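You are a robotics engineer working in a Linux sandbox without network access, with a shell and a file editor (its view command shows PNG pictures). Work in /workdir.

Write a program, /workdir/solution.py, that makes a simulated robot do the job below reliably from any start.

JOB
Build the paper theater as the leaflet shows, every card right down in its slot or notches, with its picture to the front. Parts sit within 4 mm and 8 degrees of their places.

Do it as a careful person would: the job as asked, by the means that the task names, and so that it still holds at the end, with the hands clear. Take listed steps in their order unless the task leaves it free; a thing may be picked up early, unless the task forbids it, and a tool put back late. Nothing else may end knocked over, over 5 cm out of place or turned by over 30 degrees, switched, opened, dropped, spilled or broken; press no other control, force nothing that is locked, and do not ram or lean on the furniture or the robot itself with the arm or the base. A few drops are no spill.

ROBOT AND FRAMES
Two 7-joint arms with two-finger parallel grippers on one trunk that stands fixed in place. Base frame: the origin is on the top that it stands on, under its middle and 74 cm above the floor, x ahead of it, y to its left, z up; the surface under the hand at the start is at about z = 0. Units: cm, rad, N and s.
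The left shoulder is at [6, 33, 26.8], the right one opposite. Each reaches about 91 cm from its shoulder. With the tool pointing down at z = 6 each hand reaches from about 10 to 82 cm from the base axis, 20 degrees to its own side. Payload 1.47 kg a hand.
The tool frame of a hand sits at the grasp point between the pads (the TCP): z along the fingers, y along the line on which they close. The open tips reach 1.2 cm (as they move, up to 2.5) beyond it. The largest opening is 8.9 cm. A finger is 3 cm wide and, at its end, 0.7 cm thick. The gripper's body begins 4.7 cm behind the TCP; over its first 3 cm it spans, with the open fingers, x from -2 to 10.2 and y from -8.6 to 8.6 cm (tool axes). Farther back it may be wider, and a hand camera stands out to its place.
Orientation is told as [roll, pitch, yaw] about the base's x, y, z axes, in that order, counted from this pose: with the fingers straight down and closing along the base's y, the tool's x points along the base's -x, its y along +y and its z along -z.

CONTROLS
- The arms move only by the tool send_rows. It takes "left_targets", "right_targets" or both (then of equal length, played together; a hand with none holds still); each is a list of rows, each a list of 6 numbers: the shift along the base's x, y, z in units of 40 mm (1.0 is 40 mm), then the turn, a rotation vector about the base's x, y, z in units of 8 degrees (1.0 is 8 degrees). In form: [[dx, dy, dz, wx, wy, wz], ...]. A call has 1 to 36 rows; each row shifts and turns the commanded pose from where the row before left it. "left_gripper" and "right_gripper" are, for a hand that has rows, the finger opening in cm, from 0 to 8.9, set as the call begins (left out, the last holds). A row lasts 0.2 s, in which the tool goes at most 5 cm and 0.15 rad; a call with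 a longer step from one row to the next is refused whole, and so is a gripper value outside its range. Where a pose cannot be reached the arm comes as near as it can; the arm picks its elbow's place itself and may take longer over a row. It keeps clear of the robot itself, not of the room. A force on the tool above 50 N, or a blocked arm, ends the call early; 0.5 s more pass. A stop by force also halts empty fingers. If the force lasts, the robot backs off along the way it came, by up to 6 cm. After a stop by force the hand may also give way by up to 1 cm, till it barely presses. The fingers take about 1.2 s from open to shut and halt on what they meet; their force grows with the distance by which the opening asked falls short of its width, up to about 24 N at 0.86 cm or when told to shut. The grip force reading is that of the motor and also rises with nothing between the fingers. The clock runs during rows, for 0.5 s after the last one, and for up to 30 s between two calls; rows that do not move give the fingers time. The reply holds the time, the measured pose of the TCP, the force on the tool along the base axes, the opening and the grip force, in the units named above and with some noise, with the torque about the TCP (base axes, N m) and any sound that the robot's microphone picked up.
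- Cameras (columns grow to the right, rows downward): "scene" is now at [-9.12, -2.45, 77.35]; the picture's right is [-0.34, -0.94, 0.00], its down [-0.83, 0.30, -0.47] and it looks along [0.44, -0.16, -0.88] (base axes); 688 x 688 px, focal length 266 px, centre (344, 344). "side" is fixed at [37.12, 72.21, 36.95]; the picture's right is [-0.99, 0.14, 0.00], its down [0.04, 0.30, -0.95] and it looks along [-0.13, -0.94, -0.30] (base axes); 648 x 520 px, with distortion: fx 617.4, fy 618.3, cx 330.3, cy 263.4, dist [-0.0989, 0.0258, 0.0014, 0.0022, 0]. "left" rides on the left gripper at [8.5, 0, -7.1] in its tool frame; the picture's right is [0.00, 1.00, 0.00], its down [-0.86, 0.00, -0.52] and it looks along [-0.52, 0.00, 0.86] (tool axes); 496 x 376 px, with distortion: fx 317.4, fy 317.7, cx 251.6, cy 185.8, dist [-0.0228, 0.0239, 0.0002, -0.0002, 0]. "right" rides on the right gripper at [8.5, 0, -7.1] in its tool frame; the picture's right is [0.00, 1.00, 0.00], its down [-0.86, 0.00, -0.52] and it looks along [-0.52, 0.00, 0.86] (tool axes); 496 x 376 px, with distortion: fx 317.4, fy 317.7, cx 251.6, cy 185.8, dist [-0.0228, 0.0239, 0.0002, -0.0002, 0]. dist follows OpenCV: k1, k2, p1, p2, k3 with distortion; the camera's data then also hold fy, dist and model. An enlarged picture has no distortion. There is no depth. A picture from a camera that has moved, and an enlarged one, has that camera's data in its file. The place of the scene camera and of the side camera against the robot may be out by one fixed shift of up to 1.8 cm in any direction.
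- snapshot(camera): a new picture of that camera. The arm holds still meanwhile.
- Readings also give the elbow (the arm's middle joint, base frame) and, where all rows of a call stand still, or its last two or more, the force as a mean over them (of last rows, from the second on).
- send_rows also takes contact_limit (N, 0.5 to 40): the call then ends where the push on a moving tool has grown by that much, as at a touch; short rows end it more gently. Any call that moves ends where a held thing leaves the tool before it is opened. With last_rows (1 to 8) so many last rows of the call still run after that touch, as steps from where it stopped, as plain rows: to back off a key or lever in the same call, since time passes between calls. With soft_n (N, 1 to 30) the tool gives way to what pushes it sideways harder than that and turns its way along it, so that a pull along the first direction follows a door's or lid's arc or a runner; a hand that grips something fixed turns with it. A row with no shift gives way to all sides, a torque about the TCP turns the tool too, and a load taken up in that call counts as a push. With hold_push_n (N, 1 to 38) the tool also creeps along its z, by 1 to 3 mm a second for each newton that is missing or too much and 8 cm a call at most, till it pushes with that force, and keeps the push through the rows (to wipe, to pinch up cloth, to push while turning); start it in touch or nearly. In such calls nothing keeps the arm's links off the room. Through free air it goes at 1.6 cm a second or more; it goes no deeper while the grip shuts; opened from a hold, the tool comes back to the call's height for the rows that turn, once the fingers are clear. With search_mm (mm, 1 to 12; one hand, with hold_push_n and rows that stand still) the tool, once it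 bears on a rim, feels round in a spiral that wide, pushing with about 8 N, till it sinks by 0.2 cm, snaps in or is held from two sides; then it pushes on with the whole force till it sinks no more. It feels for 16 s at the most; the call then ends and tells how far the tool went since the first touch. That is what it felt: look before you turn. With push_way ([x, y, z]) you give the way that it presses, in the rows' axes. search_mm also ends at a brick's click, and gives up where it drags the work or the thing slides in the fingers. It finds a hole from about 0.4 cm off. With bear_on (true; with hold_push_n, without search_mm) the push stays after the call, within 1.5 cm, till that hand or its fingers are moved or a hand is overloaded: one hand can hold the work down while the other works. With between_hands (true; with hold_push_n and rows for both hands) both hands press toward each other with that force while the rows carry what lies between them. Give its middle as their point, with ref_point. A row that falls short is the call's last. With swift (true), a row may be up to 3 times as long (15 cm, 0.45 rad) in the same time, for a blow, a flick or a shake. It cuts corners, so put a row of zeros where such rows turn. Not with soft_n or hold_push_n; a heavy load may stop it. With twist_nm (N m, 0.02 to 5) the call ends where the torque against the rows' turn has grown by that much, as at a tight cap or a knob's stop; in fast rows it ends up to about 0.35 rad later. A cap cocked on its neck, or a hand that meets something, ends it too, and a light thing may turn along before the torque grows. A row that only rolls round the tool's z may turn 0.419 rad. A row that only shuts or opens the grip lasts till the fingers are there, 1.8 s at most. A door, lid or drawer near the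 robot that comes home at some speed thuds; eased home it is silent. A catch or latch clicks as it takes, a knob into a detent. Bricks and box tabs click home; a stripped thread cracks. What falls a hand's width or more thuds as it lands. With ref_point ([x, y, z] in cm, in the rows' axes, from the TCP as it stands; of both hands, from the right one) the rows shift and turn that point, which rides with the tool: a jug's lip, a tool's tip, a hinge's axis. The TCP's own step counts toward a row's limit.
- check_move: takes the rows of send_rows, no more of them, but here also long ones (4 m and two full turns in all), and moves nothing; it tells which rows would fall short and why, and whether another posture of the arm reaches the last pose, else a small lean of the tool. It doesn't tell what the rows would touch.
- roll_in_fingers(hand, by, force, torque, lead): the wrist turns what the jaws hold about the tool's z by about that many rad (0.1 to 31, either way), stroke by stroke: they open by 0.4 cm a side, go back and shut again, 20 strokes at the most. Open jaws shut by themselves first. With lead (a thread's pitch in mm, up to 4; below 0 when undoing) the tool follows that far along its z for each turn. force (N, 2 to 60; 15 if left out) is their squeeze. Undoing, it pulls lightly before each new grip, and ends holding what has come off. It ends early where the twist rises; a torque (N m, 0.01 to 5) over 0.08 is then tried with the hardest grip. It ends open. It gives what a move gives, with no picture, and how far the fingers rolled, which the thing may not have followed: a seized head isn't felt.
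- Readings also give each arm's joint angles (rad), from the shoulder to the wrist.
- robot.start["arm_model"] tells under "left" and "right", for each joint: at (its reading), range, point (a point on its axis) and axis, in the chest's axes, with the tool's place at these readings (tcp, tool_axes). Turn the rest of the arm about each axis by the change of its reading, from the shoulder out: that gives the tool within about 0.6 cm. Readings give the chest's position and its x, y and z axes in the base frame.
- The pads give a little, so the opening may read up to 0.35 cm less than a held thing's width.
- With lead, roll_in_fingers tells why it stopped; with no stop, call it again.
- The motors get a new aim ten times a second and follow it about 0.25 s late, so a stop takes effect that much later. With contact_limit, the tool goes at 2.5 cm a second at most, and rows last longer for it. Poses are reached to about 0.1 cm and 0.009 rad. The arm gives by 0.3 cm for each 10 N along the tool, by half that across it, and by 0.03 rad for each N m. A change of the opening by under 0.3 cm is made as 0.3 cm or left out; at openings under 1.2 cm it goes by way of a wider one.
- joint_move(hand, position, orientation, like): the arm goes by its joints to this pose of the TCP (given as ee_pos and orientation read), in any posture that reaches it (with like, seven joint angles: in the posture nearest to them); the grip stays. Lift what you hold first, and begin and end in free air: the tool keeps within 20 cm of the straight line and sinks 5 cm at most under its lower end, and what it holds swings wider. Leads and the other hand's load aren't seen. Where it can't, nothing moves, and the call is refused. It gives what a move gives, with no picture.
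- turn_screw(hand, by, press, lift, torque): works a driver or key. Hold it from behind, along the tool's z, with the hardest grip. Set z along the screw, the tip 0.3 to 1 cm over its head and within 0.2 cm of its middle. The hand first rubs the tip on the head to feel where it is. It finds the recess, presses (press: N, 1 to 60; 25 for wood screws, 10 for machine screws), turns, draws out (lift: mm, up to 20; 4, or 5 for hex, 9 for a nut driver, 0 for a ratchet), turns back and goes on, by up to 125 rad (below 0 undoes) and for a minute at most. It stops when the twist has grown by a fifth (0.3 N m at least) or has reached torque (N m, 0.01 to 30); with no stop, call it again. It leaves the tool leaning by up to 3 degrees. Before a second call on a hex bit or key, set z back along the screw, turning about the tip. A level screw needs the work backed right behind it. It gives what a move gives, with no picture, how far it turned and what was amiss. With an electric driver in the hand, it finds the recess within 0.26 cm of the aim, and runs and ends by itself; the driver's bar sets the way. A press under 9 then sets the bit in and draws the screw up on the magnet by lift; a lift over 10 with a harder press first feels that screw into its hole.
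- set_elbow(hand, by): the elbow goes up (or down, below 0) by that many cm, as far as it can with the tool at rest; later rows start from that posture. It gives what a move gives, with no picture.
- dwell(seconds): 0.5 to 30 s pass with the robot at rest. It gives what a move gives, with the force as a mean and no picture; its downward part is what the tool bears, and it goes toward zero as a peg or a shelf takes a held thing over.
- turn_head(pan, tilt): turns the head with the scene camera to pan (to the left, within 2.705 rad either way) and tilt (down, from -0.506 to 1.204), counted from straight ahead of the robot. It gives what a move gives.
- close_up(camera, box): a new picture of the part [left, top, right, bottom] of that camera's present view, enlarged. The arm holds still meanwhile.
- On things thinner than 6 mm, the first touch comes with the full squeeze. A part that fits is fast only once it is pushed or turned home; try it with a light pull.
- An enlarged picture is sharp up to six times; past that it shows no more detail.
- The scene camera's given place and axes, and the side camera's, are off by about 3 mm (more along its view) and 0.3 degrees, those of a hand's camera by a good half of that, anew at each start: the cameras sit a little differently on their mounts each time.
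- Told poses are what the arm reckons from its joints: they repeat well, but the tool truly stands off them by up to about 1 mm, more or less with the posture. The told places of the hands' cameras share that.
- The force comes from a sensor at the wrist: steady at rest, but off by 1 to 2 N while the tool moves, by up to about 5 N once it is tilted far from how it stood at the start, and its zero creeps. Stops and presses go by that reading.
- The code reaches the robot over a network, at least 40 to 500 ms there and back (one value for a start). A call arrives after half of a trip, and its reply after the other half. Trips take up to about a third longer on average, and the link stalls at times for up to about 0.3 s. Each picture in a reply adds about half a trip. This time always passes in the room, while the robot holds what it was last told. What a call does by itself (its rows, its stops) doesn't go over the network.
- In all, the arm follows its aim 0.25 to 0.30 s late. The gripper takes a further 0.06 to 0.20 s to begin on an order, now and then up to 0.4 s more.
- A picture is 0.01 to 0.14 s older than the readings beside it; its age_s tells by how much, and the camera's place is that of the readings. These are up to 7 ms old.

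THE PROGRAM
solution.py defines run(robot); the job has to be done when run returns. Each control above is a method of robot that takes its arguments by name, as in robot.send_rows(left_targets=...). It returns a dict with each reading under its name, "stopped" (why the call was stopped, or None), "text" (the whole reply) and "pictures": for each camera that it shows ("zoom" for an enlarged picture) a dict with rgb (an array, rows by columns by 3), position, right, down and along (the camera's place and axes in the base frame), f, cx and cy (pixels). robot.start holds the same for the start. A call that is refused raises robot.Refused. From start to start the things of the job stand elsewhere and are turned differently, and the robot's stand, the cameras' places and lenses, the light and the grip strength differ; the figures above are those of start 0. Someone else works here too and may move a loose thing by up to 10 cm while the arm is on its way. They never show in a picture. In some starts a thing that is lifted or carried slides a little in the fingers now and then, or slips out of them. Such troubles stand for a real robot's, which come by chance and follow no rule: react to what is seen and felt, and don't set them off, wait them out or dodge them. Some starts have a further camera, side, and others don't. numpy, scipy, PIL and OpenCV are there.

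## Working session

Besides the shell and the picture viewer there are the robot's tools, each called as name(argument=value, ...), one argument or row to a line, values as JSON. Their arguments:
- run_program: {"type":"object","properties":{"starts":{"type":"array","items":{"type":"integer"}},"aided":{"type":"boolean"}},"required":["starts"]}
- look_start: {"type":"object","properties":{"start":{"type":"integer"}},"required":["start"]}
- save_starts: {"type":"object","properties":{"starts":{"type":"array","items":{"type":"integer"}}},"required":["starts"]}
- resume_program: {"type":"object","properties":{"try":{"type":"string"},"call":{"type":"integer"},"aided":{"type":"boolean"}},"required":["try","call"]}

Start 0 reads:
t: 0.0
left_ee_pos: [42.4, 18.52, 28.8]
left_orientation: [0.0, 0.0, 0.0]
left_ft_force: [0.0, 0.0, 0.0]
left_ft_torque: [0.0, 0.0, 0.0]
left_opening: 8.88
left_grasp_force: 0.1
left_joint angles: [0.679, -0.304, -0.264, 2.168, -0.082, 1.269, -2.69]
left_elbow: [3.78, 36.52, 56.29]
right_ee_pos: [41.34, -20.83, 26.36]
right_orientation: [0.0, 0.0, 0.002]
right_ft_force: [0.0, 0.0, 0.0]
right_ft_torque: [0.0, 0.0, 0.0]
right_opening: 8.88
right_grasp_force: 0.0
right_joint angles: [1.382, -0.579, -0.864, 2.262, -0.447, 1.307, -2.41]
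right_elbow: [7.49, -46.71, 53.19]
chest position: [0.0, 0.01, 26.8]
chest axes: [[1.0, 0.0004, 0.0], [-0.0004, 1.0, 0.0], [0.0, 0.0, 1.0]]
head pan, tilt: [-0.342, 1.08]
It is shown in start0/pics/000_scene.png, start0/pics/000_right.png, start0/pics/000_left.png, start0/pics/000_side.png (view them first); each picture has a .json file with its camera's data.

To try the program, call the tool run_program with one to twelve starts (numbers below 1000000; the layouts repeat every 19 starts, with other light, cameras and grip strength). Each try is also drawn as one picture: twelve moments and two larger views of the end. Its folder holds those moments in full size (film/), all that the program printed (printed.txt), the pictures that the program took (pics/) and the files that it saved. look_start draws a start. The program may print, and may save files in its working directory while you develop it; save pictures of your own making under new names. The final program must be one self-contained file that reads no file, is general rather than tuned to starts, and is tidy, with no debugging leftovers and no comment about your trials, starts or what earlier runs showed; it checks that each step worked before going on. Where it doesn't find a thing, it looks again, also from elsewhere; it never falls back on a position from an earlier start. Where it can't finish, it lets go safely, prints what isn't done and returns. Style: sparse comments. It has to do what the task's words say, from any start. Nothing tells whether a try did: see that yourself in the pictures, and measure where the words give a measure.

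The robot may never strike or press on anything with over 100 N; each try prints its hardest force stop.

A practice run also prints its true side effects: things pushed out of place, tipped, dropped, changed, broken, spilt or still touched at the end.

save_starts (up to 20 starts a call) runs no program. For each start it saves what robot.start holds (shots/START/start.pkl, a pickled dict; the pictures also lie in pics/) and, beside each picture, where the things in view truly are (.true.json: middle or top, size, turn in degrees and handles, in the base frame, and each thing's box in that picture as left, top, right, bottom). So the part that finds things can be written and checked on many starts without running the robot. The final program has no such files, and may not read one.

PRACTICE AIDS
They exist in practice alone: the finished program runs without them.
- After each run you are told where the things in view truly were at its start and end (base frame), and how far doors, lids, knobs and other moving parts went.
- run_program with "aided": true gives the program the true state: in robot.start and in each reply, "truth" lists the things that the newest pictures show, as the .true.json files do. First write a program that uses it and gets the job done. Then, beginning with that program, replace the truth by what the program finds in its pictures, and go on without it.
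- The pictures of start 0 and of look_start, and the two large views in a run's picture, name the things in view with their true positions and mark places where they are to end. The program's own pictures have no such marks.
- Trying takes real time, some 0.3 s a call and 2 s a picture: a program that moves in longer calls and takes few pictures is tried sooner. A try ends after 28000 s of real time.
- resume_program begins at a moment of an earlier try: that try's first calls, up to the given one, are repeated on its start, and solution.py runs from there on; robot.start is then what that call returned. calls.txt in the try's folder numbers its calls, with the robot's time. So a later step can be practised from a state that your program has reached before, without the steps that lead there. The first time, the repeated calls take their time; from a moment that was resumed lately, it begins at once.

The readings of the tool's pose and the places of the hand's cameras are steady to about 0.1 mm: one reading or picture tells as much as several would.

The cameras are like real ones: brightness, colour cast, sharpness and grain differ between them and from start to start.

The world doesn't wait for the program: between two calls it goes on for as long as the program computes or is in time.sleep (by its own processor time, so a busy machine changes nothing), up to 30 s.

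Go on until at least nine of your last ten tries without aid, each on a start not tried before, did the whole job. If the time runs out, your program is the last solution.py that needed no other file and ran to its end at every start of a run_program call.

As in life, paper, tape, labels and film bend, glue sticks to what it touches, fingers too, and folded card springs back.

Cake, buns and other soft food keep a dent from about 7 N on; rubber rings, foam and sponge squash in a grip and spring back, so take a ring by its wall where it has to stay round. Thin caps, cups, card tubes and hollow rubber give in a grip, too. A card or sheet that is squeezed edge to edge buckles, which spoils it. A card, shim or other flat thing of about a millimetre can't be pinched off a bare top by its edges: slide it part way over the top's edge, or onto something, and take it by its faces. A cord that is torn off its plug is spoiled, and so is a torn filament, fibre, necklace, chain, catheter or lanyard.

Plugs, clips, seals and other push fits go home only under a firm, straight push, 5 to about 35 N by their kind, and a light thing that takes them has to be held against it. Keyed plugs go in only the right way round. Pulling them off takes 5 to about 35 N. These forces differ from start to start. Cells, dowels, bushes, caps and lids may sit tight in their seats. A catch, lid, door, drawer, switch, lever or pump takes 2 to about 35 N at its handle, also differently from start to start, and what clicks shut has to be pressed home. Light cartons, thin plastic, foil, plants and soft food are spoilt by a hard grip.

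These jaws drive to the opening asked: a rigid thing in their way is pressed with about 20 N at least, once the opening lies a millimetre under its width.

```bash
cd /workdir; ls -laR . | head -60; for f in start0/pics/*.json; do echo $f; cat $f; echo; done; nproc; free -g; python3 -c "import cv2, scipy, numpy; print(cv2.__version__, scipy.__version__, numpy.__version__)"
```

```text
.:
total 16
drwxr-xr-x  4 agent agent 4096 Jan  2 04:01 .
drwxr-xr-x 22 root  root  4096 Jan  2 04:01 ..
drwxr-xr-x  2 agent agent 4096 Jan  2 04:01 pics
drwxr-xr-x  3 agent agent 4096 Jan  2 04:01 start0

./pics:
total 8
drwxr-xr-x 2 agent agent 4096 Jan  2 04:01 .
drwxr-xr-x 4 agent agent 4096 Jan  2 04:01 ..

./start0:
total 12
drwxr-xr-x 3 agent agent 4096 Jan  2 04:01 .
drwxr-xr-x 4 agent agent 4096 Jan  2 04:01 ..
drwxr-xr-x 2 agent agent 4096 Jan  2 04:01 pics

./start0/pics:
total 1668
drwxr-xr-x 2 agent agent   4096 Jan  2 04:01 .
drwxr-xr-x 3 agent agent   4096 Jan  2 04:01 ..
-rw-r--r-- 1 agent agent    272 Jan  1  1970 000_left.json
-rw-r--r-- 1 agent agent 260199 Jan  1  1970 000_left.png
-rw-r--r-- 1 agent agent    273 Jan  1  1970 000_right.json
-rw-r--r-- 1 agent agent 216837 Jan  1  1970 000_right.png
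-rw-r--r-- 1 agent agent    195 Jan  1  1970 000_scene.json
-rw-r--r-- 1 agent agent 674777 Jan  1  1970 000_scene.png
-rw-r--r-- 1 agent agent    272 Jan  1  1970 000_side.json
-rw-r--r-- 1 agent agent 524681 Jan  1  1970 000_side.png
start0/pics/000_left.json
{"position": [34.01, 18.62, 35.81], "right": [-0.0016, 1.0, -0.0003], "down": [0.8561, 0.0016, 0.5168], "along": [0.5167, 0.0005, -0.8561], "f": 317.4, "cx": 251.6, "cy": 185.8, "fy": 317.7, "dist": [-0.0228, 0.0239, 0.0002, -0.0002, 0], "model": "radial", "age_s": 0.018}
start0/pics/000_right.json
{"position": [32.81, -20.86, 33.26], "right": [-0.0028, 1.0, -0.0004], "down": [0.8559, 0.0026, 0.5172], "along": [0.5172, 0.0011, -0.8559], "f": 317.4, "cx": 251.6, "cy": 185.8, "fy": 317.7, "dist": [-0.0228, 0.0239, 0.0002, -0.0002, 0], "model": "radial", "age_s": 0.025}
start0/pics/000_scene.json
{"position": [-9.12, -2.45, 77.35], "right": [-0.3356, -0.942, 0.0], "down": [-0.8307, 0.2959, -0.4716], "along": [0.4443, -0.1583, -0.8818], "f": 265.9, "cx": 344.0, "cy": 344.0, "age_s": 0.025}
start0/pics/000_side.json
{"position": [37.12, 72.21, 36.95], "right": [-0.9904, 0.138, 0.0], "down": [0.0418, 0.3003, -0.9529], "along": [-0.1315, -0.9438, -0.3032], "f": 617.4, "cx": 330.3, "cy": 263.4, "fy": 618.3, "dist": [-0.0989, 0.0258, 0.0014, 0.0022, 0], "model": "radial", "age_s": 0.022}
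2
               total        used        free      shared  buff/cache   available
Mem:               3           0           3           0           0           3
Swap:              0           0           0
4.12.0 1.16.1 2.3.5
```

View /workdir/start0/pics/000_scene.png

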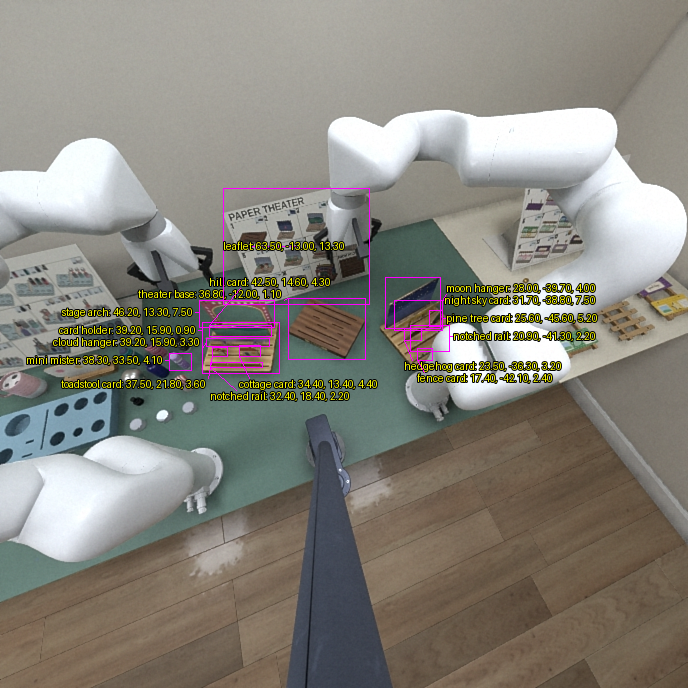

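View /workdir/start0/pics/000_right.png

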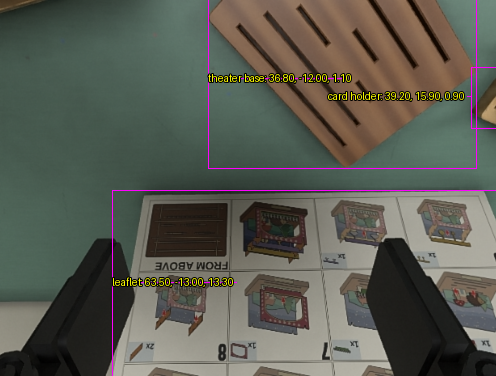

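View /workdir/start0/pics/000_left.png

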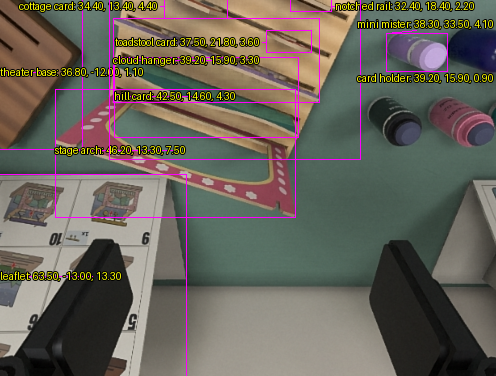

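View /workdir/start0/pics/000_side.png

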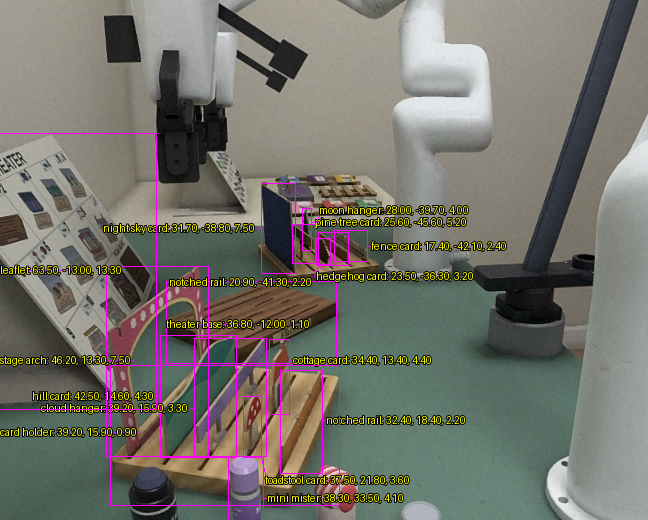

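save_starts(
  starts=[0,1,2,3,4,5,6,7,8,9,10,11,12,13,14,15,16,17,18],
)

```text
shots/0: start.pkl, pics/000_scene.true.json, pics/000_right.true.json, pics/000_left.true.json, pics/000_side.true.json
shots/1: start.pkl, pics/000_scene.true.json, pics/000_right.true.json, pics/000_left.true.json, pics/000_side.true.json
shots/2: start.pkl, pics/000_scene.true.json, pics/000_right.true.json, pics/000_left.true.json, pics/000_side.true.json
shots/3: start.pkl, pics/000_scene.true.json, pics/000_right.true.json, pics/000_left.true.json, pics/000_side.true.json
shots/4: start.pkl, pics/000_scene.true.json, pics/000_right.true.json, pics/000_left.true.json, pics/000_side.true.json
shots/5: start.pkl, pics/000_scene.true.json, pics/000_right.true.json, pics/000_left.true.json, pics/000_side.true.json
shots/6: start.pkl, pics/000_scene.true.json, pics/000_right.true.json, pics/000_left.true.json, pics/000_side.true.json
shots/7: start.pkl, pics/000_scene.true.json, pics/000_right.true.json, pics/000_left.true.json, pics/000_side.true.json
shots/8: start.pkl, pics/000_scene.true.json, pics/000_right.true.json, pics/000_left.true.json, pics/000_side.true.json
shots/9: start.pkl, pics/000_scene.true.json, pics/000_right.true.json, pics/000_left.true.json, pics/000_side.true.json
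shots/10: start.pkl, pics/000_scene.true.json, pics/000_right.true.json, pics/000_left.true.json, pics/000_side.true.json
shots/11: start.pkl, pics/000_scene.true.json, pics/000_right.true.json, pics/000_left.true.json, pics/000_side.true.json
shots/12: start.pkl, pics/000_scene.true.json, pics/000_right.true.json, pics/000_left.true.json, pics/000_side.true.json
shots/13: start.pkl, pics/000_scene.true.json, pics/000_right.true.json, pics/000_left.true.json, pics/000_side.true.json
shots/14: start.pkl, pics/000_scene.true.json, pics/000_right.true.json, pics/000_left.true.json, pics/000_side.true.json
shots/15: start.pkl, pics/000_scene.true.json, pics/000_right.true.json, pics/000_left.true.json, pics/000_side.true.json
shots/16: start.pkl, pics/000_scene.true.json, pics/000_right.true.json, pics/000_left.true.json, pics/000_side.true.json
shots/17: start.pkl, pics/000_scene.true.json, pics/000_right.true.json, pics/000_left.true.json, pics/000_side.true.json
shots/18: start.pkl, pics/000_scene.true.json, pics/000_right.true.json, pics/000_left.true.json, pics/000_side.true.json
```

```bash
cd /workdir; ls -R shots/0; cat shots/0/pics/000_scene.true.json; echo; python3 -c "
import pickle
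d=pickle.load(open('shots/0/start.pkl','rb'))
for k,v in d.items():
    if k=='pictures':
        for c,p in v.items(): print(c,{a:(b if a!='rgb' else b.shape) for a,b in p.items()})
    else: print(k,v)
"
```

```text
shots/0:
pics
start.pkl

shots/0/pics:
000_left.json
000_left.png
000_left.true.json
000_right.json
000_right.png
000_right.true.json
000_scene.json
000_scene.png
000_scene.true.json
000_side.json
000_side.png
000_side.true.json
{"time_s": 0.0, "things": [{"name": "theater base", "centre": [36.8, -12.0, 1.1], "size": [21.0, 15.2, 2.2], "yaw": -136.0, "tilt": 0, "foot_top_z": [0.0, 2.2], "box": [288, 298, 365, 359]}, {"name": "night sky card", "centre": [31.7, -38.8, 7.5], "size": [19.0, 0.3, 14.0], "yaw": -77.0, "tilt": 2, "foot_top_z": [0.5, 14.5], "box": [385, 277, 440, 328]}, {"name": "hill card", "centre": [42.5, 14.6, 4.3], "size": [17.6, 0.3, 7.5], "yaw": -110.0, "tilt": 0, "foot_top_z": [0.5, 8.0], "box": [209, 325, 271, 336]}, {"name": "pine tree card", "centre": [25.6, -45.6, 5.2], "size": [5.4, 0.3, 9.3], "yaw": -77.0, "tilt": 0, "foot_top_z": [0.5, 9.8], "box": [429, 310, 442, 326]}, {"name": "cottage card", "centre": [34.4, 13.4, 4.4], "size": [6.2, 0.3, 7.7], "yaw": -110.0, "tilt": 0, "foot_top_z": [0.5, 8.2], "box": [239, 345, 260, 356]}, {"name": "hedgehog card", "centre": [23.5, -36.3, 3.2], "size": [7.0, 0.3, 5.5], "yaw": -77.0, "tilt": 0, "foot_top_z": [0.5, 6.0], "box": [404, 328, 421, 340]}, {"name": "toadstool card", "centre": [37.5, 21.8, 3.6], "size": [4.2, 0.3, 6.3], "yaw": -110.0, "tilt": 0, "foot_top_z": [0.5, 6.8], "box": [212, 347, 227, 356]}, {"name": "fence card", "centre": [17.4, -42.1, 2.4], "size": [16.0, 0.3, 3.7], "yaw": -77.0, "tilt": 0, "foot_top_z": [0.5, 4.2], "box": [417, 348, 432, 360]}, {"name": "stage arch", "centre":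 [46.2, 13.3, 7.5], "size": [19.0, 0.3, 14.0], "yaw": -110.0, "tilt": 2, "foot_top_z": [0.5, 14.5], "box": [199, 300, 274, 327]}, {"name": "notched rail", "centre": [32.4, 18.4, 2.2], "size": [15.0, 0.3, 3.4], "yaw": -110.0, "tilt": 0, "foot_top_z": [0.5, 3.9], "box": [210, 362, 262, 367]}, {"name": "notched rail", "centre": [20.9, -41.3, 2.2], "size": [15.0, 0.3, 3.4], "yaw": -77.0, "tilt": 0, "foot_top_z": [0.5, 3.9], "box": [410, 325, 449, 351]}, {"name": "moon hanger", "centre": [28.0, -39.7, 4.0], "size": [19.0, 0.3, 7.0], "yaw": -77.0, "tilt": 0, "foot_top_z": [0.4, 7.5], "box": [394, 300, 442, 330]}, {"name": "cloud hanger", "centre": [39.2, 15.9, 3.3], "size": [19.0, 0.3, 5.7], "yaw": -110.0, "tilt": 0, "foot_top_z": [0.5, 6.2], "box": [206, 338, 269, 346]}, {"name": "card holder", "centre": [39.2, 15.9, 0.9], "size": [21.0, 17.6, 1.8], "yaw": -110.0, "tilt": 0, "foot_top_z": [0.0, 1.8], "box": [202, 322, 279, 373]}, {"name": "leaflet", "centre": [63.5, -13.0, 13.3], "size": [42.0, 19.3, 26.5], "yaw": -89.0, "tilt": 0, "foot_top_z": [0.0, 26.5], "box": [223, 188, 369, 304]}, {"name": "mini mister", "centre": [38.3, 33.5, 4.1], "size": [2.2, 2.2, 8.2], "yaw": -90.0, "tilt": 0, "foot_top_z": [0.0, 8.2], "box": [169, 353, 191, 370]}]}
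stopped None
text t: 0.0
left_ee_pos: [42.4, 18.52, 28.8]
left_orientation: [0.0, 0.0, 0.0]
left_ft_force: [0.0, 0.0, 0.0]
left_ft_torque: [0.0, 0.0, 0.0]
left_opening: 8.88
left_grasp_force: 0.1
left_joint angles: [0.679, -0.304, -0.264, 2.168, -0.082, 1.269, -2.69]
left_elbow: [3.78, 36.52, 56.29]
right_ee_pos: [41.34, -20.83, 26.36]
right_orientation: [0.0, 0.0, 0.002]
right_ft_force: [0.0, 0.0, 0.0]
right_ft_torque: [0.0, 0.0, 0.0]
right_opening: 8.88
right_grasp_force: 0.0
right_joint angles: [1.382, -0.579, -0.864, 2.262, -0.447, 1.307, -2.41]
right_elbow: [7.49, -46.71, 53.19]
chest position: [0.0, 0.01, 26.8]
chest axes: [[1.0, 0.0004, 0.0], [-0.0004, 1.0, 0.0], [0.0, 0.0, 1.0]]
head pan, tilt: [-0.342, 1.08]
t 0.0
left_ee_pos [42.4, 18.52, 28.8]
left_orientation [0.0, 0.0, 0.0]
left_ft_force [0.0, 0.0, 0.0]
left_ft_torque [0.0, 0.0, 0.0]
left_opening 8.88
left_grasp_force 0.1
left_joint angles [0.679, -0.304, -0.264, 2.168, -0.082, 1.269, -2.69]
left_elbow [3.78, 36.52, 56.29]
right_ee_pos [41.34, -20.83, 26.36]
right_orientation [0.0, 0.0, 0.002]
right_ft_force [0.0, 0.0, 0.0]
right_ft_torque [0.0, 0.0, 0.0]
right_opening 8.88
right_grasp_force 0.0
right_joint angles [1.382, -0.579, -0.864, 2.262, -0.447, 1.307, -2.41]
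right_elbow [7.49, -46.71, 53.19]
chest position [0.0, 0.01, 26.8]
chest axes [[1.0, 0.0004, 0.0], [-0.0004, 1.0, 0.0], [0.0, 0.0, 1.0]]
head pan, tilt [-0.342, 1.08]
scene {'position': array([-9.12, -2.45, 77.35]), 'right': array([-0.3356, -0.942 ,  0.    ]), 'down': array([-0.8307,  0.2959, -0.4716]), 'along': array([ 0.4443, -0.1583, -0.8818]), 'f': 265.9, 'cx': 344.0, 'cy': 344.0, 'age_s': 0.025, 'rgb': (688, 688, 3)}
right {'position': array([ 32.81, -20.86,  33.26]), 'right': array([-2.8e-03,  1.0e+00, -4.0e-04]), 'down': array([0.8559, 0.0026, 0.5172]), 'along': array([ 0.5172,  0.0011, -0.8559]), 'f': 317.4, 'cx': 251.6, 'cy': 185.8, 'fy': 317.7, 'dist': array([-0.0228,  0.0239,  0.0002, -0.0002,  0.    ]), 'model': 'radial', 'age_s': 0.025, 'rgb': (376, 496, 3)}
left {'position': array([34.01, 18.62, 35.81]), 'right': array([-1.6e-03,  1.0e+00, -3.0e-04]), 'down': array([0.8561, 0.0016, 0.5168]), 'along': array([ 5.167e-01,  5.000e-04, -8.561e-01]), 'f': 317.4, 'cx': 251.6, 'cy': 185.8, 'fy': 317.7, 'dist': array([-0.0228,  0.0239,  0.0002, -0.0002,  0.    ]), 'model': 'radial', 'age_s': 0.018, 'rgb': (376, 496, 3)}
side {'position': array([37.12, 72.21, 36.95]), 'right': array([-0.9904,  0.138 ,  0.    ]), 'down': array([ 0.0418,  0.3003, -0.9529]), 'along': array([-0.1315, -0.9438, -0.3032]), 'f': 617.4, 'cx': 330.3, 'cy': 263.4, 'fy': 618.3, 'dist': array([-0.0989,  0.0258,  0.0014,  0.0022,  0.    ]), 'model': 'radial', 'age_s': 0.022, 'rgb': (520, 648, 3)}
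arm_model {'left': {'at': [0.67823, -0.30386, -0.26285, 2.16718, -0.08168, 1.26938, -2.69043], 'range': [[-3.05433, 3.05433], [-2.02458, 2.05949], [-3.05433, 3.05433], [-0.05236, 3.15905], [-3.05433, 3.05433], [-1.65806, 3.10669], [-3.05433, 3.05433]], 'point': [[6.0, 33.0, 0.0], [6.0, 33.0, 0.0], [-0.83, 38.5, 27.96], [3.8, 36.53, 29.48], [35.57, 21.84, 26.69], [35.57, 21.84, 26.69], [42.41, 18.52, 16.99]], 'axis': [[0.0, 0.0, -1.0], [0.6274, 0.7787, 0.0], [0.233, -0.1877, -0.9542], [0.4128, 0.9075, -0.0777], [-0.8594, 0.4164, 0.2969], [0.4361, 0.8999, 0.0002], [-0.0001, -0.0002, 1.0]], 'slides': [False, False, False, False, False, False, False], 'tcp': [42.41, 18.53, 2.01], 'tool_axes': [[-1.0, 0.0001, -0.0001], [0.0001, 1.0, 0.0002], [0.0001, 0.0002, -1.0]]}, 'right': {'at': [1.383, -0.58032, -0.86446, 2.26264, -0.4468, 1.30778, -2.41117], 'range': [[-3.05433, 3.05433], [-2.02458, 2.05949], [-3.05433, 3.05433], [-0.05236, 3.15905], [-3.05433, 3.05433], [-1.65806, 3.10669], [-3.05433, 3.05433]], 'point': [[6.0, -33.0, 0.0], [6.0, -33.0, 0.0], [3.0, -48.78, 24.51], [7.46, -46.73, 26.38], [35.66, -25.92, 24.24], [35.66, -25.92, 24.24], [41.33, -20.84, 14.54]], 'axis': [[0.0, 0.0, 1.0], [-0.9824, 0.1866, 0.0], [-0.1023, -0.5386, 0.8363], [-0.5189, 0.7462, 0.4171], [0.7189, 0.6449, -0.2595], [-0.6678, 0.7443, -0.0002], [0.0006, 0.0003, -1.0]], 'slides': [False, False, False, False, False, False, False], 'tcp': [41.34, -20.84, -0.43], 'tool_axes': [[-1.0, -0.0009, -0.0006], [-0.0009, 1.0, 0.0003], [0.0006, 0.0003, -1.0]]}}
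```

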